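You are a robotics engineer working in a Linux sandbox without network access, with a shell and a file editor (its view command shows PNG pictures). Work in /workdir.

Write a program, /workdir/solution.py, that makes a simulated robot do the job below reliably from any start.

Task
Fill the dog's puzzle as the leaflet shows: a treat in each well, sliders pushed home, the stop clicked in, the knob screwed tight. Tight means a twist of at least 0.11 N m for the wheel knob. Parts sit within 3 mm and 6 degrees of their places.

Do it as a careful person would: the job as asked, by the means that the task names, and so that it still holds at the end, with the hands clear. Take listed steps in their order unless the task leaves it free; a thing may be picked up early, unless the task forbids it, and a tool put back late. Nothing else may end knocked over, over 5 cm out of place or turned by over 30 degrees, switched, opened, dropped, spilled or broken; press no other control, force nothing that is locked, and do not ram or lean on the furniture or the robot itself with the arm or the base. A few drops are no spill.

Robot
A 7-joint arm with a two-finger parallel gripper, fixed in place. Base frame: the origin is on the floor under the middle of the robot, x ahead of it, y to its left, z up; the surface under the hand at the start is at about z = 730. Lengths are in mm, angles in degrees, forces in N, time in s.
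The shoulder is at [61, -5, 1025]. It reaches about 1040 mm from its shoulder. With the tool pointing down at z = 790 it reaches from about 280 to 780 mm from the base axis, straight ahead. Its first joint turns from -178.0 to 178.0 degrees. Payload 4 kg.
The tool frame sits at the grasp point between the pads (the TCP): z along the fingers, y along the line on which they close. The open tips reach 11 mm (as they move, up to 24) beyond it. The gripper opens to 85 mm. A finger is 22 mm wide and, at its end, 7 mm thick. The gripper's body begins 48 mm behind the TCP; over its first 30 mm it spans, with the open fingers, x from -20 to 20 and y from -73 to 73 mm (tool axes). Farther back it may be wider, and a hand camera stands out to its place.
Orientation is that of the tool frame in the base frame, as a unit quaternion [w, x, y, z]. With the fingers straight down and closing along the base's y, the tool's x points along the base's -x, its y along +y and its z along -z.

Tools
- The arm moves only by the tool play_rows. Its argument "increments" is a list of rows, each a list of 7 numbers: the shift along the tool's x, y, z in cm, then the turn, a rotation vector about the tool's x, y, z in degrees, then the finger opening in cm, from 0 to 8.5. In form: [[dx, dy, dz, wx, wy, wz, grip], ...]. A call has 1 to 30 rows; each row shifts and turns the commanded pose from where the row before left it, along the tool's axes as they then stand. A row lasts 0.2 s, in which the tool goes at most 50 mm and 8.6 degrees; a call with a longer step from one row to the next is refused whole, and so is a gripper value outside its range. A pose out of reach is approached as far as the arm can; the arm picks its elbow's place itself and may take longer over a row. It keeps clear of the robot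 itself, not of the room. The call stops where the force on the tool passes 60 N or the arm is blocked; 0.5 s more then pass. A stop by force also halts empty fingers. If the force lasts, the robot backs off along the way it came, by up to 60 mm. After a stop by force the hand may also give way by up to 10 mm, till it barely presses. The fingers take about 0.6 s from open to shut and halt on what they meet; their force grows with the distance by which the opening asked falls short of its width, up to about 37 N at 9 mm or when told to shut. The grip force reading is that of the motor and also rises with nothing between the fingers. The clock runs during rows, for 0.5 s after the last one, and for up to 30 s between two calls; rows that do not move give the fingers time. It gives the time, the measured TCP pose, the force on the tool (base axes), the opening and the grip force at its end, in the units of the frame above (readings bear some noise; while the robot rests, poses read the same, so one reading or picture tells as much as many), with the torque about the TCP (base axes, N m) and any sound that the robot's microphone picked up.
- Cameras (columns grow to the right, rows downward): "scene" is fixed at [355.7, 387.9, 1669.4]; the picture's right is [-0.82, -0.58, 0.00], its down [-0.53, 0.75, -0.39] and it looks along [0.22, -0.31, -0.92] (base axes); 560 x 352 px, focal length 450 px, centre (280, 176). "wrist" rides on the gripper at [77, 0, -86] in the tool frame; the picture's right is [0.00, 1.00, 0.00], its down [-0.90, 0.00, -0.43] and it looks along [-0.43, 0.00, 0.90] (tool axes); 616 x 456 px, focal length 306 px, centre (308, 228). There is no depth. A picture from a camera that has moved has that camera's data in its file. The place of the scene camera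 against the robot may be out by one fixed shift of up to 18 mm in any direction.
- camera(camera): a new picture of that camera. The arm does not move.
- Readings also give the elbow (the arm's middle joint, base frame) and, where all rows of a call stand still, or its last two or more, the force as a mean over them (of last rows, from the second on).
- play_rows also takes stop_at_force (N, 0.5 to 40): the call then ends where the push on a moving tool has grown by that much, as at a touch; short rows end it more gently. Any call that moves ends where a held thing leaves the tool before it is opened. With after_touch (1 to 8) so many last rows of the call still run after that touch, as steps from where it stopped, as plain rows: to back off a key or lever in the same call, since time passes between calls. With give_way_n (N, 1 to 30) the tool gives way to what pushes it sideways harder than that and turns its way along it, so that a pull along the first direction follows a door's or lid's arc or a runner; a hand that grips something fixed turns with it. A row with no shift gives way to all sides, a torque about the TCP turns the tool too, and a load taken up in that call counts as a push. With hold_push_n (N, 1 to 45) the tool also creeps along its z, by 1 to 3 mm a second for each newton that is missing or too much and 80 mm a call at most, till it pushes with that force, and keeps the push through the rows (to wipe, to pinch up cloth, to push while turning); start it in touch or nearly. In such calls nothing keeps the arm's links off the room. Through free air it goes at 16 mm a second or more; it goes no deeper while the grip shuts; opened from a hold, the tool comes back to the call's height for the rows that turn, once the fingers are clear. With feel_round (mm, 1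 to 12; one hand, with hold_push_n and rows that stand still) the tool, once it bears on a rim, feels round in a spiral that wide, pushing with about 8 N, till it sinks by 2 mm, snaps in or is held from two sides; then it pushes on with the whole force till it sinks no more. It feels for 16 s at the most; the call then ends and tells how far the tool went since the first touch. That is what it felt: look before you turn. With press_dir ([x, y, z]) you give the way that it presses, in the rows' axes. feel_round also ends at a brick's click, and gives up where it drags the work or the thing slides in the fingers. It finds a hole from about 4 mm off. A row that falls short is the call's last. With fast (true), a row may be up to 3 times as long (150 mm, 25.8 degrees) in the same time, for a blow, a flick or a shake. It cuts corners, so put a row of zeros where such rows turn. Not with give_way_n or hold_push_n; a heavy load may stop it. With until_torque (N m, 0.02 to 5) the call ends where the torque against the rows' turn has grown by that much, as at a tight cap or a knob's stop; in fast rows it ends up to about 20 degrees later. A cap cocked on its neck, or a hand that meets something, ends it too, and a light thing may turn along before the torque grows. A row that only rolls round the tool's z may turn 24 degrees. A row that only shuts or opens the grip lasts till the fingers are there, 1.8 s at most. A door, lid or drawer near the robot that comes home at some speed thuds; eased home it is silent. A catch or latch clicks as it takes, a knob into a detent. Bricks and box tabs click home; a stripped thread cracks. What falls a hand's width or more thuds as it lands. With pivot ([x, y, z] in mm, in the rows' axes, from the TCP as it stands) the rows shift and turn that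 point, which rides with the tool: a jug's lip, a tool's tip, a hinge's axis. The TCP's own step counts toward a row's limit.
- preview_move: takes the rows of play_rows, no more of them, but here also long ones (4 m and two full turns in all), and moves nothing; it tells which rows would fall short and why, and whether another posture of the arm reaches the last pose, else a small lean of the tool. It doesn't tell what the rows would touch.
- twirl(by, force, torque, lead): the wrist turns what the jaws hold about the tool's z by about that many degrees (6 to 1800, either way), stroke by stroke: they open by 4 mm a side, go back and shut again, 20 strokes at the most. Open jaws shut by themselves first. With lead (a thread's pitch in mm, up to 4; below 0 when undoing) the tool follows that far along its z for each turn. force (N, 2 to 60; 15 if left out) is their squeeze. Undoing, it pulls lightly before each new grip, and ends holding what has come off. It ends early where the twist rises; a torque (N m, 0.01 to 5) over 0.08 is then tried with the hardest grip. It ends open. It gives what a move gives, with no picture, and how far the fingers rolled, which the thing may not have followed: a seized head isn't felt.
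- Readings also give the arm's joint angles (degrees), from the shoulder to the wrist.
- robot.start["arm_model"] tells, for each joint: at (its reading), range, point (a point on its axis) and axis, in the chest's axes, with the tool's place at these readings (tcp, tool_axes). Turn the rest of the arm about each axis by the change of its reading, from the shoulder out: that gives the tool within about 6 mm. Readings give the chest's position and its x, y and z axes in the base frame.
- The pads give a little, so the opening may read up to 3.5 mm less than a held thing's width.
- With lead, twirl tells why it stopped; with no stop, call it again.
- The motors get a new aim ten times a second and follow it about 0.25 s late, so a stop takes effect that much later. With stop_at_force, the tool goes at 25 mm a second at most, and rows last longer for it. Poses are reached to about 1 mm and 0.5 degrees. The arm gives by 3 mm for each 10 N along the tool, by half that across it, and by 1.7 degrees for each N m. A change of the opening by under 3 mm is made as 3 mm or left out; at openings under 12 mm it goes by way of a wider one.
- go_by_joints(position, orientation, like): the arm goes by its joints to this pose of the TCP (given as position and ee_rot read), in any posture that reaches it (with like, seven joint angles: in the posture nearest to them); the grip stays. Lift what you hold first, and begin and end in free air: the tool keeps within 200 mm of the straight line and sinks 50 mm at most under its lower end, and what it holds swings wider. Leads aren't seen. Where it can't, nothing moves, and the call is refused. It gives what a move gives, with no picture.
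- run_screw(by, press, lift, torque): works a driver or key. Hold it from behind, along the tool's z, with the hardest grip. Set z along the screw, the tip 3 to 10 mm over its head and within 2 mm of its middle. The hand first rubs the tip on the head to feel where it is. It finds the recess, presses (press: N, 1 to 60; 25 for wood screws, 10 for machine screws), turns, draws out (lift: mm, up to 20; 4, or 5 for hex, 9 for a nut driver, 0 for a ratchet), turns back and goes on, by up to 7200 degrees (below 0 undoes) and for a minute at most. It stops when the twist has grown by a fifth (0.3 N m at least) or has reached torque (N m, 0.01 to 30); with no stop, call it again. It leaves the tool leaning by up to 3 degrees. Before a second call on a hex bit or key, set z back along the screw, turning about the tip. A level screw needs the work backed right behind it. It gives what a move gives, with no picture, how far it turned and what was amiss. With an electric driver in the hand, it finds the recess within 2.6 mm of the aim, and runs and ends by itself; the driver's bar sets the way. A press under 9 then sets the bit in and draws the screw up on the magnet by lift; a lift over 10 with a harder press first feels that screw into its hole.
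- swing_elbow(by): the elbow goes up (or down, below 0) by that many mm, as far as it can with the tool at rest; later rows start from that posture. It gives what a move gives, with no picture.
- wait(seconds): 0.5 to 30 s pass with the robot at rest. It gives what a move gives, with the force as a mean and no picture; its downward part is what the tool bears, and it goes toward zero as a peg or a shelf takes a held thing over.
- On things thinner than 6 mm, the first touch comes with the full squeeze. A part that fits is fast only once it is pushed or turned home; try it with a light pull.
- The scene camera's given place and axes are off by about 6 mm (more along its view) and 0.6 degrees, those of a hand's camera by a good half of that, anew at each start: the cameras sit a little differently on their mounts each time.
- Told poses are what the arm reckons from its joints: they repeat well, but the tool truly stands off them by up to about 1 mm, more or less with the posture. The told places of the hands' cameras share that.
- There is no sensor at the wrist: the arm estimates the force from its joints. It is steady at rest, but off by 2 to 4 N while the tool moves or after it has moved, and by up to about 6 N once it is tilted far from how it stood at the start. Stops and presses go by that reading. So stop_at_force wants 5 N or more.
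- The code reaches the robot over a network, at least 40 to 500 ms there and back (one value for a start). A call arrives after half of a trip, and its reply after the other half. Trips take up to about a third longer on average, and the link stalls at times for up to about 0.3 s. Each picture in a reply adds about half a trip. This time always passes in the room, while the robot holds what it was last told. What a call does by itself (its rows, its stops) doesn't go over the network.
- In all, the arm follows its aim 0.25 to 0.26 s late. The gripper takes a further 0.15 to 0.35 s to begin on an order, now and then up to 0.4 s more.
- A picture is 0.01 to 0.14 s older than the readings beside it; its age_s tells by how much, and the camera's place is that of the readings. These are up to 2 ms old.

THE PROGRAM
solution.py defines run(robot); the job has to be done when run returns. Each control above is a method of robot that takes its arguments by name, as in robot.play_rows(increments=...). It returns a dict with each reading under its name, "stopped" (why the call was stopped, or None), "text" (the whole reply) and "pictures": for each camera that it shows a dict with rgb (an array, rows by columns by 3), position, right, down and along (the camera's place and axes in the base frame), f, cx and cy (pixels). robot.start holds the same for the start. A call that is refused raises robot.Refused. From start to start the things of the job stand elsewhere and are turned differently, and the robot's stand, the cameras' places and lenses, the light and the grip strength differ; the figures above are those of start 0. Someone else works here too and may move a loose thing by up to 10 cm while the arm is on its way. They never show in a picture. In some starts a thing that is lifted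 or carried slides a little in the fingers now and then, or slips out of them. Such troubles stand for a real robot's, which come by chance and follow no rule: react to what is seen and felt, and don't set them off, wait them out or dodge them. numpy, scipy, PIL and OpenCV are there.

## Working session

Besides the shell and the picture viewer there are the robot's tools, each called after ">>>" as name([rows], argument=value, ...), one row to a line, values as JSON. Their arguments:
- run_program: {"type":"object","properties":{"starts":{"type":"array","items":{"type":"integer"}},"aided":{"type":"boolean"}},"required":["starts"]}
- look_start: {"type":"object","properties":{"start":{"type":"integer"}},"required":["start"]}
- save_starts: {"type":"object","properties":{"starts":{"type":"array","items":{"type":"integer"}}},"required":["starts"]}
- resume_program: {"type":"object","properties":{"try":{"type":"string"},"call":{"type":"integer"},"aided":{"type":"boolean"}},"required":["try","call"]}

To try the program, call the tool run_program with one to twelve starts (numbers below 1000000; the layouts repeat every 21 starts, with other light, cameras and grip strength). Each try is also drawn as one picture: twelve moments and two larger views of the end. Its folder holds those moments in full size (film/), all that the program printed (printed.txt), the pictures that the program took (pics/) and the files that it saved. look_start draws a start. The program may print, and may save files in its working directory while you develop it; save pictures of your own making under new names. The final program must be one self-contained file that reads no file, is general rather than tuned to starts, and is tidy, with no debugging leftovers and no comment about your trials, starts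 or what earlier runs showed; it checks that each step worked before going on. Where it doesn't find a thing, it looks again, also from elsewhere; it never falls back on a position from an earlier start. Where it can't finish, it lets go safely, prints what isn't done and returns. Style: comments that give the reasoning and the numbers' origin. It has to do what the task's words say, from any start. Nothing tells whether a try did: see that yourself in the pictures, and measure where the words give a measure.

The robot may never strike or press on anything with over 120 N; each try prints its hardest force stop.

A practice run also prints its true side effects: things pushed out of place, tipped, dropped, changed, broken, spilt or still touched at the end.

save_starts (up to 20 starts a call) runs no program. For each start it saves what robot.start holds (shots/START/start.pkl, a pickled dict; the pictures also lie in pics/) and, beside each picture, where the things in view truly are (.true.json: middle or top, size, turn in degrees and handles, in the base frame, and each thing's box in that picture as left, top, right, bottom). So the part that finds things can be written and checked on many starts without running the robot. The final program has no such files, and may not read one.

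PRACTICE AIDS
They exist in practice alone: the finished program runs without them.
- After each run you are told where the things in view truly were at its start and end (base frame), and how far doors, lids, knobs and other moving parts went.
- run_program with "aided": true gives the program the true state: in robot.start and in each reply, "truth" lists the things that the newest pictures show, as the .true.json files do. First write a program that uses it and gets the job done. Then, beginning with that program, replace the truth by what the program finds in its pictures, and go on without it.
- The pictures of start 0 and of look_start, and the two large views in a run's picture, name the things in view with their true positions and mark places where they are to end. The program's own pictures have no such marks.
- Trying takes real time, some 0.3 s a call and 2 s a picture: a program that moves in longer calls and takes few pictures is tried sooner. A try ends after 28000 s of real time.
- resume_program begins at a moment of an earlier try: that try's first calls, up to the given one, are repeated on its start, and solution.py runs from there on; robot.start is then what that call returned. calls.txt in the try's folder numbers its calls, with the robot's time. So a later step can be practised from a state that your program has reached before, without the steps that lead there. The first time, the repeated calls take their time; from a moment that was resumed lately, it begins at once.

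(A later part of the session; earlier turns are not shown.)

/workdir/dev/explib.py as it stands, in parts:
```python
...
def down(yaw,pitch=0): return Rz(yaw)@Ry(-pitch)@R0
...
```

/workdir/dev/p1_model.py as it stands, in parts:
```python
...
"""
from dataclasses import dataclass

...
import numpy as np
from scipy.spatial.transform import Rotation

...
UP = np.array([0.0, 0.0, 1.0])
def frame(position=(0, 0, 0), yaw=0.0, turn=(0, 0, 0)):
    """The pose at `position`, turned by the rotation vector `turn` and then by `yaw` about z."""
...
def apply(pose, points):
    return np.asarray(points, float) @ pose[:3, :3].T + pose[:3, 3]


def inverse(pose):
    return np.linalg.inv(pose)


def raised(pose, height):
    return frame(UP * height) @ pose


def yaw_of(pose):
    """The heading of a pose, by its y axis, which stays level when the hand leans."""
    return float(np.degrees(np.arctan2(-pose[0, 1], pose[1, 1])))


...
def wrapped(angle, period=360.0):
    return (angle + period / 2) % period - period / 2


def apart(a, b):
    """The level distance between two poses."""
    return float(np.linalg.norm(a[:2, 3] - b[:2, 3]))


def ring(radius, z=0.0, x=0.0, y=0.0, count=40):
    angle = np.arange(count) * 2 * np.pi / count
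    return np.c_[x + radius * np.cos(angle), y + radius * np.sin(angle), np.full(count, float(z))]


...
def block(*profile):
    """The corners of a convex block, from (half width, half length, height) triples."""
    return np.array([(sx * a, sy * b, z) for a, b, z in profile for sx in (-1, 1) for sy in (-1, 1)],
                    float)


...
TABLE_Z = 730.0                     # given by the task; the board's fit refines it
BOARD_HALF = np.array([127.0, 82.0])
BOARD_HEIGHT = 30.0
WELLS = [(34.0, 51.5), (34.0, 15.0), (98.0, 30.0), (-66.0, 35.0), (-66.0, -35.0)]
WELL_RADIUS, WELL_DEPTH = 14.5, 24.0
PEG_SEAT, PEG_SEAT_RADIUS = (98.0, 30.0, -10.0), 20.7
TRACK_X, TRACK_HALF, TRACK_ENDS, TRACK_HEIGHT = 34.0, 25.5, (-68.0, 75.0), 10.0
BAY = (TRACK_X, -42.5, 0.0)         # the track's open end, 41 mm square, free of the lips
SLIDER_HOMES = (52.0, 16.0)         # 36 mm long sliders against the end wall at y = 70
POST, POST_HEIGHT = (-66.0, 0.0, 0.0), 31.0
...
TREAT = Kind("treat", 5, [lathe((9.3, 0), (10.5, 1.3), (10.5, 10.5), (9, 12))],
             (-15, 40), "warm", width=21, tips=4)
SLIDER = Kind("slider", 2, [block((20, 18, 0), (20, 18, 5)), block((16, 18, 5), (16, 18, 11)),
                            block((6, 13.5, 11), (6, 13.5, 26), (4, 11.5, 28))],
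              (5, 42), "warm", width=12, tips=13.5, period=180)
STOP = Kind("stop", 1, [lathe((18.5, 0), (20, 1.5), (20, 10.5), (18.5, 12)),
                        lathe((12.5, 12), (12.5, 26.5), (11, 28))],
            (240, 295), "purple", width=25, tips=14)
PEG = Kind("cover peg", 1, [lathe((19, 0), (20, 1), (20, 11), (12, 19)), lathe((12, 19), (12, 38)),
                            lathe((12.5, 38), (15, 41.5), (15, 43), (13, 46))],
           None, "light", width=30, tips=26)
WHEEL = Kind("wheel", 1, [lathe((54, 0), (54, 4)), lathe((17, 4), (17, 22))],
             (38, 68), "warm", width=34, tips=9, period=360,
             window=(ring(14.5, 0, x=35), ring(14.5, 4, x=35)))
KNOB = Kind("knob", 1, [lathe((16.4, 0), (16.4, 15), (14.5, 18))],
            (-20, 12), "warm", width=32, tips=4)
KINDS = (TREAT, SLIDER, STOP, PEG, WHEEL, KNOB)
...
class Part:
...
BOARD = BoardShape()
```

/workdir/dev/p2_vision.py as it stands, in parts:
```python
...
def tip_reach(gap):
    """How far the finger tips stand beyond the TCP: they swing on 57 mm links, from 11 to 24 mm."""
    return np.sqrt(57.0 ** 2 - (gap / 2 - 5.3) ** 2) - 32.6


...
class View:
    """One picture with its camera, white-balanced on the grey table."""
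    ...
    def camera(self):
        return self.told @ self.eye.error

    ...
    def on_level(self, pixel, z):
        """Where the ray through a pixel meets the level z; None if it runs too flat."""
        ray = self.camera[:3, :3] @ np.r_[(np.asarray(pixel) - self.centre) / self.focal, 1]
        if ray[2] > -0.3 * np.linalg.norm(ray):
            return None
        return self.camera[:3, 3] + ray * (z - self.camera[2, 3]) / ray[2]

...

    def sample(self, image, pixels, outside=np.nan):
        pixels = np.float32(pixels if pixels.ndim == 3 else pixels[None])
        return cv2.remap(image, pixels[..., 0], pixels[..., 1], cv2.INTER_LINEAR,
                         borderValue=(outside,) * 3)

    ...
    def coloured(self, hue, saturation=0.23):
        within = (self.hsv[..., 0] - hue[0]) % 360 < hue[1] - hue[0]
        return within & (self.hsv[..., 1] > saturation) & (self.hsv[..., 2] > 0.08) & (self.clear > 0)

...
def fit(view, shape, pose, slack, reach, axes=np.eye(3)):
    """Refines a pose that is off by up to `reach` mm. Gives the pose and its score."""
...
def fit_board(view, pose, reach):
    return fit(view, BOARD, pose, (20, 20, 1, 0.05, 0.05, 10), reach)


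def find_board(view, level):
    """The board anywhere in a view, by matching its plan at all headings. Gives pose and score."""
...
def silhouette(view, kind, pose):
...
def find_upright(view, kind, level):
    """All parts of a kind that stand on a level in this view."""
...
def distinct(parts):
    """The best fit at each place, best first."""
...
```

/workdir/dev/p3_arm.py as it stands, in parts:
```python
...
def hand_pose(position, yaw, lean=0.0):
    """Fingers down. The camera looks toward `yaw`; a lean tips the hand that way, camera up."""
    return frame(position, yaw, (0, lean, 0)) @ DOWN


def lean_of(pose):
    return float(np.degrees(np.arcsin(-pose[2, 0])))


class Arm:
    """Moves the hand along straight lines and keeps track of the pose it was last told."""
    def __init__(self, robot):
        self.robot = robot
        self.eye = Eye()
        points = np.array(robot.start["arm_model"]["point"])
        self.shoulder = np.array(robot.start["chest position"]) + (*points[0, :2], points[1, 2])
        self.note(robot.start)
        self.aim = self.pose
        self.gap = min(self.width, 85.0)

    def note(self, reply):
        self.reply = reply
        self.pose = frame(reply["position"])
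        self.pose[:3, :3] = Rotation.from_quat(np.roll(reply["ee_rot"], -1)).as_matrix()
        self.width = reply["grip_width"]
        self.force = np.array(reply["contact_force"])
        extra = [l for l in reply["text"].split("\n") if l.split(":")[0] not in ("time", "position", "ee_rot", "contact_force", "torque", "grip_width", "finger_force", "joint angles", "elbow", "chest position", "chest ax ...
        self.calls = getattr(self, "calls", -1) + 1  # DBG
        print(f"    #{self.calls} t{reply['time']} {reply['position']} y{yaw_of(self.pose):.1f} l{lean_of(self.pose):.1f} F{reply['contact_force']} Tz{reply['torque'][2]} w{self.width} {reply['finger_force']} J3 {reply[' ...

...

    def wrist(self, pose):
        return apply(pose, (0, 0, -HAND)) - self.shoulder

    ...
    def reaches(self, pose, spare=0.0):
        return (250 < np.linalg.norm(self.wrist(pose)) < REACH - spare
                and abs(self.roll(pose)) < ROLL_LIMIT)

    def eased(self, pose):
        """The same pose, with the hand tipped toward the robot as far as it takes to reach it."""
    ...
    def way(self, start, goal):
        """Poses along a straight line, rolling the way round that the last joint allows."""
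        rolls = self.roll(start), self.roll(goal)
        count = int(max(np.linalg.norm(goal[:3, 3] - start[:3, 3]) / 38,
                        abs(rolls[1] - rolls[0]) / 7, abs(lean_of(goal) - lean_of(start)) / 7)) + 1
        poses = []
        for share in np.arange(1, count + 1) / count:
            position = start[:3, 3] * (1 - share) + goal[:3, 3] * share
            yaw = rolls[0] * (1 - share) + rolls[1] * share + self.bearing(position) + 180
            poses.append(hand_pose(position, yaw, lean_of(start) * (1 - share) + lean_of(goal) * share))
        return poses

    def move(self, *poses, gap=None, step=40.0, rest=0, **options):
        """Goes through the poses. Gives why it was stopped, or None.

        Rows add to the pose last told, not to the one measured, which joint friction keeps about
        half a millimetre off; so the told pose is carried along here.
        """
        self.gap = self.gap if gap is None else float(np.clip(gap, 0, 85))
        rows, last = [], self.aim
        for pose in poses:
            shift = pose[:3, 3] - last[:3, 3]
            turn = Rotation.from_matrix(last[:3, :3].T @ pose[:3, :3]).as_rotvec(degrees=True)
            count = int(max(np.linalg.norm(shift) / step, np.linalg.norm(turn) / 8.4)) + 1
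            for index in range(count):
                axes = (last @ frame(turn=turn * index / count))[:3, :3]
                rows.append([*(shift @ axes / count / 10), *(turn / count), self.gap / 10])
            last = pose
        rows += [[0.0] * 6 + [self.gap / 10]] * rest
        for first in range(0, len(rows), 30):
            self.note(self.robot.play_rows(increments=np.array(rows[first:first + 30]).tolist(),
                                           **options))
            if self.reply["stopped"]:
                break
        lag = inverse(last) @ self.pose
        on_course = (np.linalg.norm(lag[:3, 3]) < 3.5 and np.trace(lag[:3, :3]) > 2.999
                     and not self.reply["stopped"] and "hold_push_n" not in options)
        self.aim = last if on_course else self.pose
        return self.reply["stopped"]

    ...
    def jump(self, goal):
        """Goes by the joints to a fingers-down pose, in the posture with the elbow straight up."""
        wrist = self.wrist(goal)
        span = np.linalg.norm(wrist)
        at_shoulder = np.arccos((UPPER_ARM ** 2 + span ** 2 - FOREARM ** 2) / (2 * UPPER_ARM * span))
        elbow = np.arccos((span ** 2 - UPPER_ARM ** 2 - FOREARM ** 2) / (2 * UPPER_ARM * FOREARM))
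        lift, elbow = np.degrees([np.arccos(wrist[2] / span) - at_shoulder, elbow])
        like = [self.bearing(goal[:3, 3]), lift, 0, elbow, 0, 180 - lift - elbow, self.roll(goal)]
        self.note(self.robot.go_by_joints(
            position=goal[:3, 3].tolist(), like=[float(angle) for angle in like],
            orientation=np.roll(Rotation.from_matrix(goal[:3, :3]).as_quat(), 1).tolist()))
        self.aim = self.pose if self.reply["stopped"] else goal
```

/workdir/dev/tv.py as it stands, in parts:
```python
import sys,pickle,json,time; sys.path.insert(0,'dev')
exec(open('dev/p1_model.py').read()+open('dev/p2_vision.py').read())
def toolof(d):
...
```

View /workdir/v/a.png

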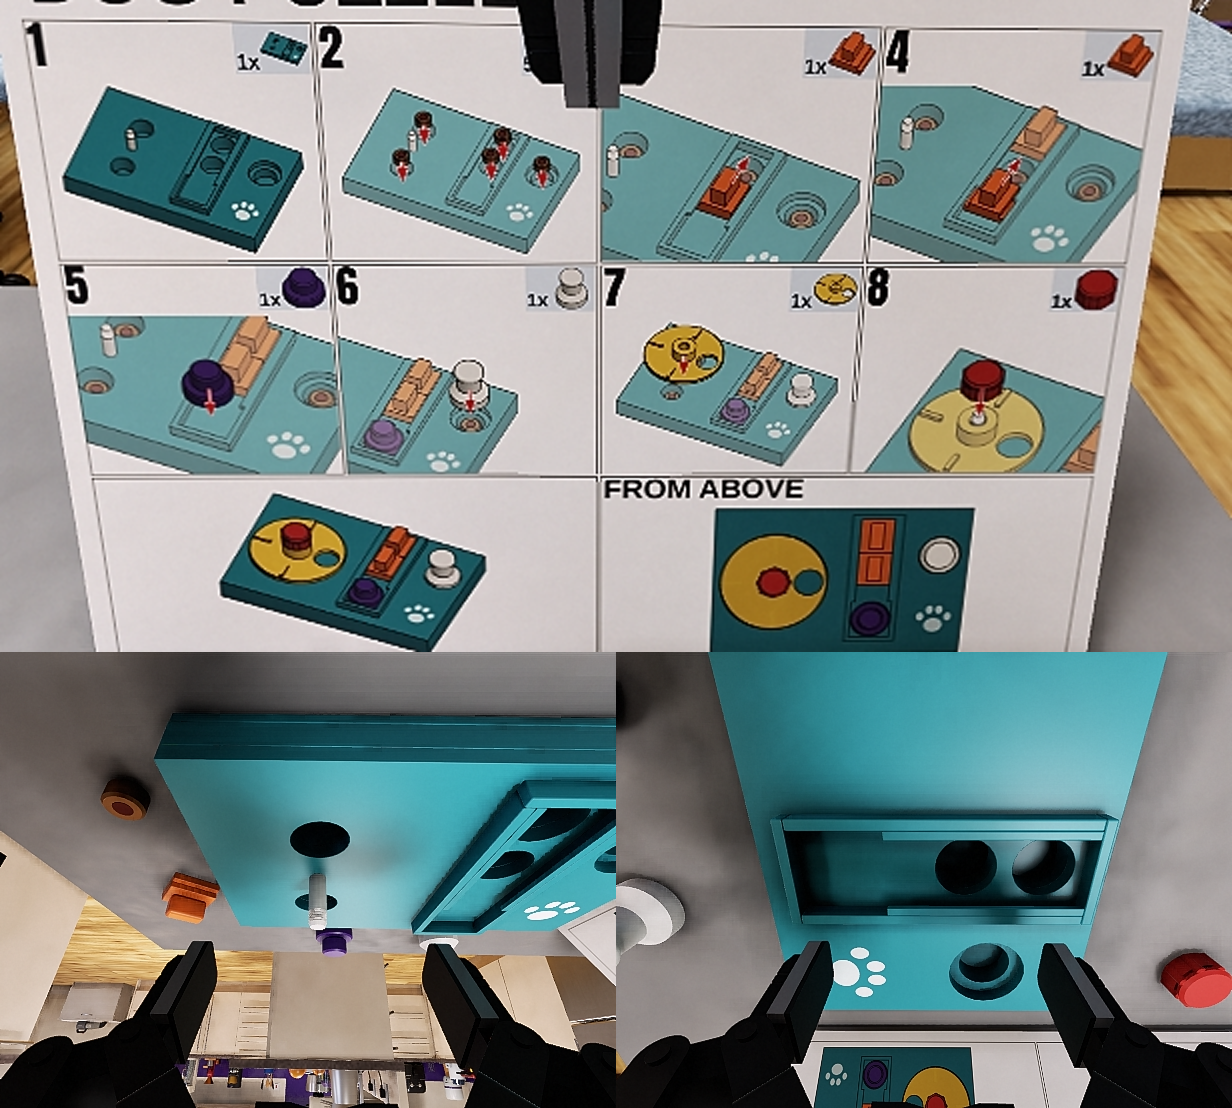

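```bash
cd /workdir && python3 - <<'E'
import re
s=open('dev/p3_arm.py').read()
a=s.index('        extra = [l for'); b=s.index('    def wrist(self')
s=s[:a]+'''        dbg_note(self, reply)  # DBG

    def look(self):
        picture = self.robot.camera(camera="wrist")["pictures"]["wrist"]
        dbg_look(self)  # DBG
        return View(picture, self.eye, self.pose, self.width)

'''+s[b:]
s=s.replace('''        points = np.array(robot.start["arm_model"]["point"])
''','''        robot.start.setdefault("arm_model", {"point": [[60, 0, 0], [60, 0, 0]]})  # DBG
        points = np.array(robot.start["arm_model"]["point"])
''')
a=s.index('    def move(self'); b=s.index('        self.gap = self.gap if')
s=s[:a]+'''    def move(self, *poses, gap=None, step=40.0, rest=0, pressing=False, **options):
        """Goes through the poses. Gives why it was stopped, or None.

        Rows add to the pose last told. In free air they are reckoned from the measured pose, which
        makes up for joint friction. While `pressing` the arm gives way, so the told one is kept.
        """
'''+s[b:]
a=s.index('        lag = inverse(last)'); b=s.index('        return self.reply["stopped"]')
s=s[:a]+'''        self.aim = last if pressing and not self.reply["stopped"] else self.pose
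'''+s[b:]
s=s.replace('self.aim = self.pose if self.reply["stopped"] else goal','self.aim = self.pose')
s=s.replace('''        count = int(max(np.linalg.norm(goal[:3, 3] - start[:3, 3]) / 38,''','''        count = int(max(np.linalg.norm(goal[:3, 3] - start[:3, 3]) / 25,''')
open('dev/p3_arm.py','w').write(s)

s=open('dev/p2_vision.py').read()
s=s.replace('''    def sample(self, image''','''    def without(self, parts):
        """The same view with these parts struck out, 5 px too large."""
        view = copy.copy(self)
        for part in parts:
            hidden = cv2.dilate(np.uint8(silhouette(self, part.kind, part.pose)), np.ones((11, 11)))
            view.clear = view.clear & (1 - hidden)
        return view

    def sample(self, image''')
open('dev/p2_vision.py','w').write(s)
s=open('dev/p1_model.py').read()
s=s.replace('from dataclasses','import copy\nfrom dataclasses').replace('from scipy.spatial.transform','from scipy.spatial import ConvexHull\nfrom scipy.spatial.transform')
open('dev/p1_model.py','w').write(s)
E
cat > dev/p0_dbg.py <<'E'

import pickle, time
DBG = {"calls": -1, "log": [], "job": None}
SKIP = 0
def dbg_note(arm, reply):
    DBG["calls"] += 1
    skip = ("time", "position", "ee_rot", "contact_force", "torque", "grip_width", "finger_force", "joint angles", "elbow", "chest position", "chest axes", "joints allow a turn about the tool's z of")
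    extra = [l[:230] for l in reply["text"].split("\n") if l.split(":")[0] not in skip and not l.startswith("stopped in row") and not l.startswith("arm_model") and DBG["calls"]]
    st = (reply.get("stopped") or "")
    st = "TOUCH" if "changed by as much" in st else st[:120]
    line = f"    #{DBG['calls']} t{reply['time']} {reply['position']} y{yaw_of(arm.pose):.1f} l{lean_of(arm.pose):.1f} F{reply['contact_force']} Tz{reply['torque'][2]} w{arm.width} {reply['finger_force']} J{reply['joint angles'][2]:.0f},{reply['joint angles'][6]:.0f} {st} {' | '.join(extra)}"
    dbg_write(line)
def dbg_write(line):
    with open("log.txt", "a") as f: f.write(line + "\n")
def say(*a):
    line = f"[{DBG['calls']}] " + " ".join(str(x) for x in a)
    dbg_write(line)
def dbg_look(arm):
    DBG["calls"] += 1
    job = DBG["job"]
    rec = dict(call=DBG["calls"], tool=arm.pose, gap=arm.width, error=arm.eye.error)
    if job is not None:
        t = job.table
        rec.update(board=t.board, held=job.held and (job.held.kind.name, job.held.pose), loose=[(p.kind.name, p.pose) for p in t.loose], fitted=[(p.kind.name, p.pose) for p in t.fitted])
    DBG["log"].append(rec)
    pickle.dump(DBG["log"], open("looks.pkl", "wb"))
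    dbg_write(f"    #{DBG['calls']} picture")
def fmt(pose):
    return f"({pose[0,3]:.1f},{pose[1,3]:.1f},{pose[2,3]:.1f} y{yaw_of(pose):.1f})"
def dif(a, b):
    d = inverse(a) @ b
    return f"d{d[:3,3].round(1)} r{Rotation.from_matrix(d[:3,:3]).as_rotvec(degrees=True).round(1)}"
E
cat > dev/p4_table.py <<'E'

# ---------------------------------------------------------------------------------- free room

def hand_spheres(gap):
    """The hand in the tool frame as spheres (x, y, z, radius); the fingers are their corners."""
    half, tip = gap / 2, tip_reach(gap)
    edges = [(11, half, tip), (11, half + 7, tip), (9, half + 15, tip - 5), (9, half + 15, tip - 20),
             (20, half + 22, tip - 36), (20, 73, -48)]
    fingers = [(sx * x, sy * y, z, 0) for x, y, z in edges for sx in (-1, 0, 1) for sy in (-1, 1)]
    cameras = [(77, 0, -86, 28), (55, 25, -165, 28), (55, -25, -165, 28)]
    return np.array(fingers + cameras + [(0, 0, z, 45) for z in (-93, -160, -230, -310)], float)


def grasp_pose(kind, position, yaw, lean):
    """The hand on a part whose foot is at `position`. A lean dips a corner of the 22 mm pads."""
    tips = position + UP * (kind.tips + 11 * abs(np.sin(np.radians(lean))))
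    return hand_pose(tips, yaw, lean) @ frame((0, 0, -tip_reach(kind.width)))


class Table:
    """What is known to stand where."""

    def __init__(self):
        self.board = None
        self.loose = []             # parts that wait, in the base frame
        self.fitted = []            # parts that are in their places, in the board's frame
        self.seen = np.zeros((0, 2))

    def mark_out(self):
        """The work area is what the board and the parts have spanned; the robot's side is open."""
        outlines = [apply(self.board, block((*BOARD_HALF, 0)))]
        outlines += [apply(part.pose, ring(part.kind.radius, count=12)) for part in self.loose]
        self.seen = np.vstack([self.seen, np.vstack(outlines)[:, :2]])
        self.area = ConvexHull(self.seen).equations
        self.room = ConvexHull(np.vstack([self.seen, self.seen * (0, 1)])).equations

    def on_board(self):
        return [Part(part.kind, self.board @ part.pose) for part in self.fitted]

    def clearance(self, pose, spheres, but=None, above=-np.inf):
        """The least distance of spheres that ride on `pose` from all that is higher than `above`."""
        centres = apply(pose, spheres[:, :3])
        local = apply(inverse(self.board), centres)[:, :2]
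        top = self.board[2, 3]
        track = abs(local - (TRACK_X, np.mean(TRACK_ENDS))) - (TRACK_HALF, np.ptp(TRACK_ENDS) / 2)
        prisms = [((abs(local) - BOARD_HALF).max(1), top), (track.max(1), top + TRACK_HEIGHT),
                  (np.linalg.norm(local - POST[:2], axis=1) - 5, top + POST_HEIGHT)]
        for part in self.loose + self.on_board():
            for solid in part.kind.solids if part is not but else ():
                corners = apply(part.pose, solid)
                middle = corners[:, :2].mean(0)
                radius = np.linalg.norm(corners[:, :2] - middle, axis=1).max()
                prisms.append((np.linalg.norm(centres[:, :2] - middle, axis=1) - radius,
                               corners[:, 2].max()))
        # Other things keep 25 mm from the work area. The tallest, the leaflet, leans back by
        # 20 degrees, so all beyond counts as such a slope.
        beyond = (centres[:, :2] @ self.room[:, :2].T + self.room[:, 2]).max(1)
        gaps = 0.94 * (25 - beyond) + 0.34 * (centres[:, 2] - TABLE_Z)
        for beside, height in prisms:
            if height > above:
                over = centres[:, 2] - height
                gaps = np.minimum(gaps, np.where((beside > 0) & (over > 0), np.hypot(beside, over),
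                                                 np.maximum(beside, over)))
        return float((gaps - spheres[:, 3]).min())


def agreed(sightings, tolerance):
    """The best of each group of like fits that at least two views bear out."""
    return distinct([part for part in sightings
                     if sum(apart(part.pose, other.pose) < tolerance for other in sightings) > 1])
E
cat > dev/p5_job.py <<'E'

# ---------------------------------------------------------------------------------- the job

SURVEY_Z = 1040.0       # the tips pass 35 mm over the leaflet
HOVER = 75.0            # from this far over a grasp, the camera sees the part clear of the fingers
SPARE_GAP = 16.0        # the fingers come down 8 mm clear of a part on either side
TOUCH = 9.0             # well over the force reading's drift of 2 to 4 N


class Trouble(Exception):
    """Something is not as expected; it calls for another look and another try."""


class Job:
    def __init__(self, robot):
        self.robot = robot
        self.arm = Arm(robot)
        self.table = Table()
        self.held = None            # the part between the fingers, in the tool frame
        DBG["job"] = self  # DBG

    # ------------------------------------------------------------------------------ looking

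    def guess_board(self):
        """Roughly where the board is: the largest teal patch in the scene camera's picture."""
        view = View(self.robot.camera(camera="scene")["pictures"]["scene"])
        DBG["calls"] += 1  # DBG
        _, _, stats, centres = cv2.connectedComponentsWithStats(np.uint8(view.coloured((170, 195), 0.4)))
        for index in np.argsort(-stats[1:, cv2.CC_STAT_AREA]) + 1:
            point = view.on_level(centres[index], TABLE_Z + BOARD_HEIGHT)
            if point is not None and 300 < point[0] < 900 and abs(point[1]) < 500:
                return point
        return np.array([600.0, 0.0, TABLE_Z + BOARD_HEIGHT])

    def view_from(self, position, yaw):
        arm = self.arm
        arm.move(*map(arm.eased, arm.way(arm.aim, hand_pose(position, yaw))), gap=85, rest=1)
        return arm.look()

    def survey(self, shift=(0, 0)):
        """Looks over the whole table from both sides and finds the board and the loose parts."""
        arm, table = self.arm, self.table
        first = table.board is None
        middle = self.guess_board() if first else table.board[:3, 3]
        x = np.clip(middle[0] - 40, 480, 580) + shift[0]
        side = 1 if arm.roll(arm.pose) > 0 else -1
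        stops = [((x, middle[1] + shift[1] + way * y, SURVEY_Z), 180 + 90 * side * way)
                 for way in (1, -1) for y in (-250, 0, 250)]
        arm.move(arm.eased(raised(arm.aim, SURVEY_Z - arm.aim[2, 3])))
        if first:
            arm.jump(hand_pose(*stops[0]))
        views = [self.view_from(*stop) for stop in stops]
        found = [(view, *find_board(view, TABLE_Z + BOARD_HEIGHT)) for view in views]
        say("boards", [(fmt(p), round(s, 2)) for _, p, s in found if p is not None])  # DBG
        _, board, score = max(found, key=lambda item: item[2])
        if score < 0.5:
            raise Trouble("the board is not to be seen")
        table.board = board
        if first:
            self.calibrate([(view, pose) for view, pose, score in found
                            if score > 0.5 and apart(pose, board) < 30
                            and abs(wrapped(yaw_of(pose) - yaw_of(board))) < 10], views)
        table.loose = []
        for kind in KINDS:
            sightings = [part for view in views for part in find_upright(view, kind, TABLE_Z)]
            table.loose += agreed(sightings, 4.0)
            say(kind.name, [(fmt(p.pose), round(p.score, 2), sum(apart(p.pose, o.pose) < 4 for o in sightings)) for p in table.loose if p.kind is kind], "of", len(sightings))  # DBG
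        table.mark_out()

    def calibrate(self, sightings, views):
        """Adds close views of the board from three sides and finds the camera's mounting error."""
        arm, table = self.arm, self.table
        side = 1 if arm.roll(arm.pose) > 0 else -1
        spot = np.array([min(table.board[0, 3] - 30, 620), table.board[1, 3], SURVEY_Z])
        arm.move(*arm.way(arm.aim, hand_pose(spot, 180 + 90 * side)))
        for turn in (90 * side, 0, -90 * side):
            views.append(self.view_from((*spot[:2], 890), 180 + turn))
            pose, score = fit(views[-1], BOARD, table.board, (20, 20, 5, 0.5, 0.5, 10), 15)
            say("close", fmt(pose), round(score, 2))  # DBG
            if score > 0.5:
                sightings.append((views[-1], pose))
        table.board, scores = calibrate(sightings, arm.eye)
        say("calibrated", fmt(table.board), np.round(scores, 2), dif(np.eye(4), arm.eye.error))  # DBG

    def in_hand(self):
        return [Part(self.held.kind, self.arm.pose @ self.held.pose)] if self.held else []

    def check_board(self, view):
        """Finds the board anew in a close view: the arm's reckoning differs from place to place."""
        table = self.table
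        pose, score = fit_board(view.without(table.on_board() + self.in_hand()), table.board, 4)
        say("  board", round(score, 2), dif(table.board, pose))  # DBG
        if score < 0.5:
            raise Trouble("the board is not where it was")
        table.board = pose

    def check_held(self, view):
        """Finds how the part sits between the pads, where it can slide and swing."""
        kind = self.held.kind
        pose, score = fit(view, kind, view.tool @ self.held.pose, (2, 0.3, 0.5, 0, 0.5, 1 if kind.period else 0), 4,
                          view.tool[:3, :3])
        say("  held", round(score, 2), dif(frame(self.held.pose[:3, 3]), inverse(view.tool) @ pose @ frame(turn=Rotation.from_matrix(self.held.pose[:3, :3].T).as_rotvec(degrees=True))))  # DBG
        if score < 0.5:
            raise Trouble(f"the {kind.name} is not in the fingers as it was")
        self.held.pose = inverse(view.tool) @ pose

    # ------------------------------------------------------------------------------ moving

    def cross(self, goal, gap=None):
        """Goes over to a pose: up, across as low as is safe, and down."""
        arm, spheres = self.arm, hand_spheres(self.arm.gap if gap is None else max(gap, self.arm.gap))
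        if self.held:
            corners = apply(self.held.pose, self.held.kind.corners[::2])
            spheres = np.vstack([spheres, np.c_[corners, np.zeros(len(corners))]])
        # Loose things may have been moved, so the way leads over the tallest, the 46 mm peg.
        floor, margin = (TABLE_Z + 56, 10) if self.held else (TABLE_Z + 100, 20)
        poses, heights = [arm.aim] + arm.way(arm.aim, goal), []
        for pose in poses:
            rise = floor - (apply(pose, spheres[:, :3])[:, 2] - spheres[:, 3]).min()
            while self.table.clearance(raised(pose, rise), spheres) < margin and pose[2, 3] + rise < SURVEY_Z:
                rise += 4
            heights.append(max(pose[2, 3] + rise, goal[2, 3]))
        heights = [max(heights[max(index - 1, 0):index + 2]) for index in range(len(poses))]
        poses = [arm.eased(raised(pose, height - pose[2, 3])) for pose, height in zip(poses, heights)]
        if arm.aim[2, 3] > poses[0][2, 3]:
            poses = [raised(pose, max(arm.aim[2, 3] * (1 - share) + goal[2, 3] * share - pose[2, 3], 0))
                     for pose, share in zip(poses, np.linspace(0, 1, len(poses)))]
        stopped = arm.move(poses[0], step=20) or arm.move(*poses[1:], goal, gap=gap, rest=1)
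        if stopped:
            raise Trouble(stopped)

    def stance(self, kind, position, yaws, lean, height, but=None):
        """The best way to stand on a part at `position`: (cost, yaw), or None if there is none."""
        arm, spheres, options = self.arm, hand_spheres(kind.width + SPARE_GAP), []
        for yaw in yaws:
            hand = grasp_pose(kind, position, yaw, lean)
            if arm.reaches(raised(hand, height)):
                room = self.table.clearance(hand, spheres, but, above=position[2] + kind.tips - 0.5)
                roll = arm.roll(hand)
                if room > 0:
                    options.append((max(20 - room, 0) ** 2 / 4 + abs(roll - arm.roll(arm.pose)) / 30
                                    + max(abs(roll) - 130, 0) / 4, yaw))
        return min(options, default=None)

    def headings(self, kind, pose):
        """The hand's yaws on a part: a slider is taken across its handle, the others anyhow."""
        return yaw_of(pose) + (np.array([90, 270]) if kind is SLIDER else np.arange(0, 360, 10))

    def plan(self, part, places):
        """The hand's yaw and lean for taking a part, such that it can also set it in its places."""
        kind, options = part.kind, []
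        for lean in (0, 4, -4, 8, -8, 12, 16, 20, 25):
            here = self.stance(kind, part.pose[:3, 3], self.headings(kind, part.pose), lean, HOVER, part)
            there = [self.stance(kind, place[:3, 3], self.headings(kind, place), lean, 30) for place in places]
            if here and all(there):
                options.append((here[0] + there[0][0] + 3 * abs(lean), here[1], lean))
            if options and min(options)[0] < 3 * abs(lean) + 12:
                break
        if not options:
            raise Trouble(f"the hand can't get at the {kind.name}")
        say("  plan", np.round(min(options), 1))  # DBG
        return min(options)[1:]

    def take(self, kind, places):
        """Picks up a part of this kind, after a last look from right over it."""
        arm, table = self.arm, self.table
        parts = [part for part in table.loose if part.kind is kind]
        if not parts:
            raise Trouble(f"no {kind.name} is to be seen")
        part = min(parts, key=lambda candidate: apart(candidate.pose, places[0]))
        for _ in range(3):
            yaw, lean = self.plan(part, places)
            self.cross(raised(grasp_pose(kind, part.pose[:3, 3], yaw, lean), HOVER), kind.width + SPARE_GAP)
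            view = arm.look()
            near = [found for found in find_upright(view, kind, part.pose[2, 3]) if apart(found.pose, part.pose) < 8]
            if not near:
                raise Trouble(f"the {kind.name} is not where it was")
            say("  seen", fmt(near[0].pose), round(near[0].score, 2), dif(part.pose, near[0].pose))  # DBG
            turned = wrapped(yaw_of(near[0].pose) - yaw_of(part.pose), 180) if kind is SLIDER else 0
            part.pose = near[0].pose
            if abs(turned) < 10:
                break
        grasp = grasp_pose(kind, part.pose[:3, 3], yaw + turned, lean)
        arm.move(raised(grasp, kind.height - kind.tips + 8))
        if arm.move(grasp, step=5, stop_at_force=TOUCH):
            raise Trouble(f"the fingers met something on the way down to the {kind.name}")
        arm.move(gap=kind.width - (4 if kind is TREAT else 10), rest=2)
        if abs(arm.width - kind.width + 1) > 4:
            raise Trouble(f"the fingers did not close on the {kind.name}")
        # The pads push the part into their middle, and square a slider up.
        inside = inverse(arm.pose) @ part.pose
        if kind is SLIDER:
            inside = inverse(arm.pose) @ part.pose @ frame(yaw=wrapped(yaw_of(arm.pose) + 90 - yaw_of(part.pose), 180))
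        inside[1, 3] = 0
        table.loose.remove(part)
        self.held, self.lean = Part(kind, inside), lean
        self.check_held(arm.look())  # DBG

    def bring(self, seat, rim, yaws=None):
        """Carries the part over its seat, given in the board's frame, to just over the `rim`.

        Gives the hand's pose with the part seated.
        """
        arm, table, kind = self.arm, self.table, self.held.kind
        place = table.board @ seat
        stance = self.stance(kind, place[:3, 3], self.headings(kind, place) if yaws is None else yaws, self.lean, 30)
        if not stance:
            raise Trouble(f"the hand can't get at the place of the {kind.name}")
        twist = stance[1] - yaw_of(arm.pose) + yaw_of(arm.pose @ self.held.pose) - yaw_of(place)
        seat = seat @ frame(yaw=180 * round(twist / 180) if kind is SLIDER else twist)
        self.cross(raised(table.board @ seat @ inverse(self.held.pose), rim + 14))
        view = arm.look()
        self.check_held(view)
        self.check_board(view)
        hand = table.board @ seat @ inverse(self.held.pose)
        for height in (5, 2.5):
            arm.move(raised(hand, rim + height), step=10, rest=1)
            say("  off", dif(raised(hand, rim + height), arm.pose))  # DBG
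        return hand

    def lower(self, hand):
        """Lowers the part to its seat, feeling for the way in where it lands on a rim."""
        arm = self.arm
        arm.move(raised(hand, -4), step=2, stop_at_force=TOUCH)
        say("  lowered", dif(hand, arm.pose))  # DBG
        if arm.pose[2, 3] > hand[2, 3] + 2.5:
            arm.move(rest=3, hold_push_n=10, feel_round=3)
            say("  felt", dif(hand, arm.pose))  # DBG
            self.relieve()

    def relieve(self):
        """Takes the push off the hand, which gives by about 0.35 mm a newton."""
        arm = self.arm
        for _ in range(3):
            if arm.force[2] > 3.5:
                arm.move(raised(arm.pose, 0.3 * arm.force[2]), rest=2)

    def let_go(self, by=10):
        arm = self.arm
        arm.move(gap=arm.width + by, rest=2)
        self.held = None
        arm.move(arm.eased(raised(arm.aim, HOVER)), step=20, rest=1)

    def confirm(self, kind, seat):
        view = self.arm.look()
        self.table.fitted.append(Part(kind, seat))
        self.check_board(view)
        pose, score = fit(view, kind, self.table.board @ seat, (5, 5, 0, 0, 0, 20 if kind.period else 0), 4)
        say("  confirm", kind.name, round(score, 2), dif(self.table.board @ seat, pose))  # DBG

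    # ------------------------------------------------------------------------------ the steps

    def fill_well(self, well):
        rim = TRACK_HEIGHT if well[0] == TRACK_X else 0
        seat = frame((*well, rim + 2 - TREAT.tips))
        self.take(TREAT, [self.table.board @ seat])
        hand = self.bring(seat, TREAT.tips)
        self.arm.move(hand, step=2, stop_at_force=TOUCH)
        self.let_go(8)
        self.confirm(TREAT, frame((*well, -WELL_DEPTH)))

    def fit_slider(self, home):
        arm = self.arm
        seat, end = frame(BAY), frame((TRACK_X, home, 0))
        self.take(SLIDER, [self.table.board @ seat, self.table.board @ end])
        hand = self.bring(seat, TRACK_HEIGHT)
        self.lower(hand)
        along = self.table.board[:3, 1]
        start = arm.pose
        travel = home - BAY[1] - (start[:3, 3] - hand[:3, 3]) @ along
        arm.move(frame(along * (travel + 4)) @ start, step=4, stop_at_force=TOUCH)
        say("  slid", (arm.pose[:3, 3] - start[:3, 3]) @ along, "of", travel)  # DBG
        self.let_go()
        self.confirm(SLIDER, end)

    def fit_stop(self):
        arm, seat = self.arm, frame(BAY)
        self.take(STOP, [self.table.board @ seat])
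        hand = self.bring(seat, TRACK_HEIGHT)
        arm.move(raised(hand, -4), step=2, stop_at_force=TOUCH)
        say("  lowered", dif(hand, arm.pose))  # DBG
        touch = arm.pose
        for depth in (3, 6, 9, 12, 15):
            arm.move(raised(touch, -depth), step=1.5, rest=2, pressing=True)
            say("  pressed", dif(hand, arm.pose))  # DBG
            if "click" in arm.reply["text"]:
                break
        arm.move(arm.pose, rest=2)
        self.let_go()
        self.confirm(STOP, seat)

    def fit_peg(self):
        seat = frame(PEG_SEAT)
        self.take(PEG, [self.table.board @ seat])
        self.lower(self.bring(seat, -PEG_SEAT[2]))
        self.let_go()
        self.confirm(PEG, seat)

    def fit_wheel(self):
        arm, seat = self.arm, frame(POST)
        self.take(WHEEL, [self.table.board @ seat])
        right = yaw_of(arm.pose) + yaw_of(self.table.board) - yaw_of(arm.pose @ self.held.pose)
        self.lower(self.bring(seat, POST_HEIGHT, [right]))
        self.let_go()
        self.confirm(WHEEL, seat)

    def fit_knob(self):
        arm, seat = self.arm, frame((*POST[:2], WHEEL.height))
        self.take(KNOB, [self.table.board @ seat])
        hand = self.bring(seat, POST_HEIGHT - WHEEL.height)
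        arm.move(raised(hand, -4), step=2, stop_at_force=TOUCH)
        say("  lowered", dif(hand, arm.pose))  # DBG
        for _ in range(3):
            arm.note(self.robot.twirl(by=720, force=20, torque=0.16, lead=1.5))
            arm.aim = arm.pose
            say("  twirled", dif(hand, arm.pose))  # DBG
            if "twist" in arm.reply["text"]:
                break
        self.let_go()
        self.confirm(KNOB, seat)


def run(robot):
    job = Job(robot)
    steps = [(TREAT, job.fill_well, well) for well in WELLS] + [(SLIDER, job.fit_slider, home) for home in SLIDER_HOMES]
    steps += [(STOP, job.fit_stop), (PEG, job.fit_peg), (WHEEL, job.fit_wheel), (KNOB, job.fit_knob)]
    job.survey()
    for kind, step, *arguments in steps:
        for attempt in range(3):
            say("STEP", kind.name, arguments)  # DBG
            try:
                step(*arguments)
                break
            except Trouble as trouble:
                say("TROUBLE", trouble)  # DBG
                if job.held:
                    return
                job.arm.move(gap=job.arm.gap + 10, rest=1)
                job.survey()
        else:
            return
E
cat > dev/build.sh <<'E'
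#!/bin/bash
cd /workdir/dev && cat p1_model.py p0_dbg.py p2_vision.py p3_arm.py p4_table.py p5_job.py > ../solution.py && python3 -m py_compile ../solution.py && rm -rf ../__pycache__
E
chmod +x dev/build.sh && dev/build.sh
```

```text
(no output)
```

>>> run_program(starts=[0])

```text
start 0: the program ran to its end; ended at 455 s after 210 calls; force stops 0; side effects: none; picture: runs/007_start0/film.png
truly, at the start (base frame, mm): dog puzzle board middle [662.0, 123.0, 760.0], turned 78.0 degrees; round dog treat middle [499.0, 340.0, 736.0], turned -91.0 degrees; round dog treat middle [512.0, 130.0, 736.0], turned 179.0 degrees; round dog treat middle [523.0, -20.0, 736.0], turned 41.0 degrees; round dog treat middle [451.0, 265.0, 736.0], turned 41.0 degrees; round dog treat middle [454.0, 336.0, 736.0], turned 35.0 degrees; window wheel middle [686.0, 360.0, 741.0], turned -15.0 degrees; slider middle [427.0, -57.0, 744.0], turned 90.0 degrees; slider middle [428.0, 63.0, 744.0], turned 31.0 degrees; cover peg middle [608.0, -103.0, 753.0], turned 71.0 degrees; wheel knob middle [516.0, 240.0, 739.0], turned 70.0 degrees; track stop middle [708.0, -147.0, 744.0], turned 151.0 degrees
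truly, at the end (base frame, mm): dog puzzle board middle [662.0, 125.0, 760.0], turned 78.0 degrees; window wheel middle [649.0, 60.0, 771.0], turned 79.0 degrees; slider middle [654.0, 161.0, 774.0], turned 78.0 degrees; slider middle [619.0, 168.0, 774.0], turned 78.0 degrees; cover peg middle [652.0, 226.0, 775.0], turned 68.0 degrees; wheel knob middle [649.0, 60.0, 792.0], turned -63.0 degrees; track stop middle [711.0, 150.0, 774.0], turned 160.0 degrees; puzzle leaflet middle [898.0, 158.0, 863.0], turned -92.0 degrees; capacitor middle [645.0, 478.0, 777.0], turned -70.0 degrees; small valve middle [581.0, 487.0, 767.0], turned -90.0 degrees
```

```bash
cd /workdir && cut -c1-330 runs/007_start0/log.txt | grep -v '^    #' 
```

```text
[15] boards [('(657.2,121.7,765.0 y78.3)', 0.82), ('(657.9,121.9,764.4 y78.3)', 0.94), ('(573.5,522.8,755.5 y94.2)', 0.12), ('(665.5,126.8,767.6 y78.2)', 0.94), ('(665.6,125.5,765.5 y78.4)', 0.98), ('(650.4,80.8,761.3 y-12.8)', 0.33)]
[18] close (664.6,125.6,764.9 y78.3) 0.97
[20] close (664.4,120.8,764.2 y78.4) 0.96
[22] close (659.6,120.8,763.5 y78.4) 0.92
[22] calibrated (662.1,123.4,760.0 y78.2) [0.83 0.93 0.95 0.98 0.97 0.96 0.9 ] d[-0.5  0.9  5. ] r[ 0.2 -0.5 -0.1]
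[22] treat [('(522.3,-20.1,730.0 y-0.0)', 1.0, 4), ('(451.8,341.7,730.0 y-0.0)', 1.0, 2), ('(511.9,130.6,730.0 y-0.0)', 1.0, 7), ('(449.1,266.9,730.0 y-0.0)', 1.0, 5), ('(498.3,341.3,730.0 y-0.0)', 1.0, 5)] of 30
[22] slider [('(426.5,-56.1,730.0 y90.6)', 1.0, 4), ('(426.3,65.4,730.0 y30.7)', 1.0, 7)] of 11
[22] stop [('(707.5,-146.8,730.0 y-0.0)', 1.0, 5)] of 5
[22] cover peg [('(607.5,-102.7,730.0 y-0.0)', 1.0, 5)] of 6
[22] wheel [('(686.6,361.7,730.0 y-12.0)', 0.91, 4)] of 4
[22] knob [('(515.1,241.6,730.0 y-0.0)', 1.0, 6)] of 6
[22] STEP treat [(34.0, 51.5)]
[22]   plan [ 0.3 90.   0. ]
[25]   seen (512.1,130.7,730.0 y-0.0) 1.0 d[0.2 0.1 0. ] r[0. 0. 0.]
[29]   held 0.98 d[0.2 0.1 0.9] r[ 0. -0.  0.]
[32]   held 0.9 d[ 0.6 -0.1 -0.3] r[-0.  -0.3 -0. ]
[32]   board 0.87 d[-0.4 -0.1 -0.1] r[ 0.  -0.1 -0. ]
[33]   off d[ 0.4  1.1 -0.8] r[-0.3 -0.  -0.1]
[34]   off d[ 0.1 -1.   0.4] r[0.  0.4 0.4]
[38]   board 0.93 d[0.3 0.1 0.1] r[ 0.  -0.1  0. ]
[38]   confirm treat 0.71 d[ 2.6  0.5 -0. ] r[-0.  0.  0.]
[38] STEP treat [(34.0, 15.0)]
[38]   plan [ 0.1 70.   0. ]
[41]   seen (523.1,-20.1,730.0 y-0.0) 1.0 d[0.8 0.  0. ] r[0. 0. 0.]
[45]   held 1.0 d[-0.2  0.1  1. ] r[-0.   0.1 -0. ]
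[48]   held 0.92 d[ 0.6  0.1 -0.3] r[-0.  -0.3  0. ]
[48]   board 0.93 d[-0.4 -0.3 -0.2] r[-0. -0. -0.]
[49]   off d[-0.2  0.4 -0.1] r[-0.2  0.1 -0.2]
[50]   off d[ 0.8 -0.3 -0.1] r[-0.2  0.1 -0.2]
[54]   board 0.95 d[ 0.  0. -0.] r[-0. -0.  0.]
[54]   confirm treat 0.74 d[ 2.7  0.4 -0. ] r[ 0. -0. -0.]
[54] STEP treat [(98.0, 30.0)]
[54]   plan [  1.7 150.    0. ]
[57]   seen (498.5,340.2,730.0 y-0.0) 0.95 d[ 0.2 -1.1  0. ] r[0. 0. 0.]
[61]   held 0.97 d[-0.6 -0.2  1.7] r[-0.   0.5  0. ]
[64]   held 0.95 d[ 0.6  0.1 -0.3] r[ 0.  -0.2  0. ]
[64]   board 0.88 d[ 0.6  0.2 -0.2] r[ 0.  0. -0.]
[65]   off d[-0.7  0.2  0.2] r[ 0.  -0.3  0.1]
[66]   off d[ 0.8  0.4 -0.5] r[-0.   0.4 -0. ]
[70]   board 0.93 d[ 0.1 -0.1  0.1] r[-0. -0.  0.]
[70]   confirm treat 0.78 d[ 2.8 -0.1 -0. ] r[-0.  0.  0.]
[70] STEP treat [(-66.0, 35.0)]
[70]   plan [  2.9 100.    0. ]
[73]   seen (450.2,265.2,730.0 y-0.0) 1.0 d[ 1.  -1.6  0. ] r[0. 0. 0.]
[77]   held 1.0 d[-0.1  0.3  1.1] r[-0.   0.1 -0. ]
[80]   held 0.97 d[-0.4 -0.1  1.3] r[ 0.   0.2 -0. ]
[80]   board 0.92 d[-0.3  0.3  0.5] r[ 0.  0. -0.]
[81]   off d[-0.3 -0.1  0.3] r[-0.4 -0.  -0. ]
[82]   off d[-0.  -0.2 -0.1] r[ 0.4 -0.2 -0. ]
[86]   board 0.95 d[-0.2 -0.2 -0.2] r[-0.1  0.   0.1]
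[86]   confirm treat 0.67 d[1. 2. 0.] r[-0. -0. -0.]
[86] STEP treat [(-66.0, -35.0)]
[86]   plan [  0.2 190.    0. ]
[89]   seen (453.6,335.9,730.0 y-0.0) 1.0 d[ 1.8 -5.8  0. ] r[0. 0. 0.]
[93]   held 1.0 d[-1.   0.1  2. ] r[-0.   0.4  0. ]
[96]   held 1.0 d[0.7 0.2 0.6] r[-0.  0. -0.]
[96]   board 1.0 d[ 0.1 -0.1  0.3] r[-0. -0. -0.]
[97]   off d[-0.3 -0.1  0.3] r[-0.   0.1  0.4]
[98]   off d[-0.  -0.4  0.4] r[-0.1 -0.  -0.2]
[102]   board 0.99 d[-0.3  0.1 -0.1] r[ 0. -0.  0.]
[102]   confirm treat 0.67 d[ 1.4  1.  -0. ] r[-0. -0. -0.]
[102] STEP slider [52.0]
[102]   plan [  1.5 120.7   0. ]
[105]   seen (427.7,63.3,730.0 y32.5) 0.99 d[ 0.1 -2.5  0. ] r[0.  0.  1.8]
[109]   held 1.0 d[-0.5 -0.1  0.7] r[ 0.  -0.2 -1.1]
[112]   held 0.86 d[ 1.   0.4 -0.3] r[ 0.   0.  -0.6]
[112]   board 0.96 d[ 0.  -0.2 -0. ] r[-0.   0.  -0.1]
[113]   off d[ 0.1 -0.6 -0.2] r[ 0.2 -0.   0.1]
[114]   off d[0.1 0.6 0.3] r[-0.1  0.3 -0. ]
[115]   lowered d[0.  0.1 0.5] r[ 0.  -0.3 -0. ]
[116]   slid 94.02245959593277 of 94.50731428521449
[119]   board 0.98 d[ 0.4  0.1 -0.1] r[ 0.   0.1 -0. ]
[119]   confirm slider 0.47 d[-1.7  0.3  0. ] r[-0.   0.  -2.7]
[119] STEP slider [16.0]
[119]   plan [  1.5 180.6   0. ]
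[122]   seen (427.2,-57.0,730.0 y90.0) 0.95 d[-0.9 -0.7  0. ] r[ 0.   0.  -0.6]
[126]   held 0.95 d[ 0.1  0.2 -0.5] r[-0.   0.1 -0.1]
[129]   held 0.96 d[ 1.4  0.  -0.1] r[ 0.  -0.  -0.5]
[129]   board 0.98 d[-0.4  0.3  0.3] r[ 0.  -0.   0.1]
[130]   off d[ 0.  -0.  -1.2] r[-0.1 -0.  -0. ]
[131]   off d[ 0.3 -0.3  0. ] r[-0.1 -0.  -0. ]
[132]   lowered d[ 0.3 -0.2 -0.7] r[-0.1 -0.  -0. ]
[133]   slid 57.87410738088456 of 58.80272825779875
[136]   board 1.0 d[ 0.4  0.  -0.4] r[-0.  0. -0.]
[136]   confirm slider 0.46 d[-3.4  0.9  0. ] r[-0.   0.  -0.9]
[136] STEP stop []
[136]   plan [ 29.1 310.   -4. ]
[139]   seen (708.1,-148.0,730.0 y-0.0) 1.0 d[ 0.6 -1.2  0. ] r[0. 0. 0.]
[143]   held 1.0 d[-0.9  0.   2.2] r[-0.  -0.2  0. ]
[146]   held 0.81 d[ 0.6 -0.3 -0.4] r[-0.   0.1  0. ]
[146]   board 1.0 d[-0.4 -0.1 -0.3] r[-0. -0. -0.]
[147]   off d[-0.1 -0.3  0.1] r[ 0.4 -0.4 -0.1]
[148]   off d[-0.3 -0.3 -0.5] r[-0.1  0.1  0.4]
[149]   lowered d[ 0.6 -0.7 -1.2] r[-0.1  0.1 -0.1]
[150]   pressed d[-0.3  0.  -1.4] r[-0.2  0.2 -0.1]
[151]   pressed d[-0.3  0.3  0.4] r[-0.   0.  -0.1]
[152]   pressed d[-0.3  0.9  1.3] r[-0.1 -0.2 -0.1]
[153]   pressed d[-0.2  0.8  1.3] r[ 0.1 -0.2 -0.1]
[154]   pressed d[-0.2  0.8  1.3] r[-0.  -0.3 -0.1]
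[158]   board 0.99 d[ 1.4 -0.8  0.4] r[0.  0.  0.3]
[158]   confirm stop 0.77 d[-0.3 -0.9 -0. ] r[-0. -0. -0.]
[158] STEP cover peg []
[158]   plan [  1.4 290.    0. ]
[161]   seen (608.1,-104.1,730.0 y-0.0) 0.95 d[ 0.6 -1.4  0. ] r[0. 0. 0.]
[165]   held 0.85 d[ 0.7  0.1 -0.7] r[-0.   0.1 -0. ]
[168]   held 0.92 d[ 0.8 -0.2 -0.7] r[ 0.   0.2 -0. ]
[168]   board 1.0 d[0.3 0.2 0.1] r[ 0. -0. -0.]
[169]   off d[ 0.  -0.3  0.8] r[ 0.1 -0.2  0.3]
[170]   off d[ 0.  -0.2  0.5] r[ 0.1 -0.2  0.3]
[171]   lowered d[-0.3  0.8 -3.3] r[ 0.1  0.2 -0.1]
[172]   felt d[-0.6 -2.8 -4. ] r[-1.5  0.5 -0.4]
[175]   board 1.0 d[-0.1  0.2  0.2] r[-0.   0.   0.1]
[175]   confirm cover peg 0.89 d[-2.9 -0.3  0. ] r[-0.  0.  0.]
[175] STEP wheel []
[175]   plan [ 13.5 258.    4. ]
[178]   seen (686.7,359.8,730.0 y-18.3) 0.8 d[ 0.5 -1.8  0. ] r[ 0.   0.  -6.4]
[182]   held 0.97 d[ 0.1 -0.1 -2. ] r[-0.  -0.5 -1.3]
[185]   held 0.93 d[ 0.1 -0.1 -0. ] r[-0.   0.3 -0.9]
[185]   board 1.0 d[ 0.  -0.3  0.4] r[0. 0. 0.]
[186]   off d[-0.5 -0.6 -0.9] r[0.  0.  0.1]
[187]   off d[0.4 0.1 0.3] r[0.  0.  0.1]
[188]   lowered d[ 0.1 -0.5 -1.8] r[0.  0.  0.2]
[191]   board 1.0 d[-0.1  0.4 -0.2] r[ 0. -0. -0.]
[191]   confirm wheel 0.61 d[-0.1 -0.3 -0. ] r[-0.   0.  -1.4]
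[191] STEP knob []
[191]   plan [  3.2 330.    0. ]
[194]   seen (516.1,240.1,730.0 y-0.0) 0.99 d[ 1.  -1.5  0. ] r[0. 0. 0.]
[198]   held 0.97 d[-0.5  0.   1.5] r[ 0.   0.3 -0. ]
[201]   held 0.87 d[-1.4 -0.2  1.7] r[0.  0.3 0. ]
[201]   board 1.0 d[-0.1 -0.2 -0.3] r[ 0.  -0.   0.1]
[202]   off d[-0.1 -0.1 -0.2] r[-0.2 -0.3 -0.2]
[203]   off d[-0.   0.1  0.2] r[0.3 0.2 0.3]
[204]   lowered d[-1.1  0.  -5.8] r[ 0.2  0.  -0.1]
[205]   twirled d[-1.3 -0.8 -2.6] r[   0.3   -1.4 -180. ]
[206]   twirled d[-1.1 -0.4 -0.6] r[  0.4   2.1 179.9]
[207]   twirled d[-0.7 -0.1  0.7] r[  -0.5   -1.5 -122.9]
[210]   board 0.99 d[-0.6  1.   0.5] r[-0.  -0.1 -0.2]
[210]   confirm knob 0.96 d[ 1.6 -0.  -0. ] r[ 0. -0. -0.]
```

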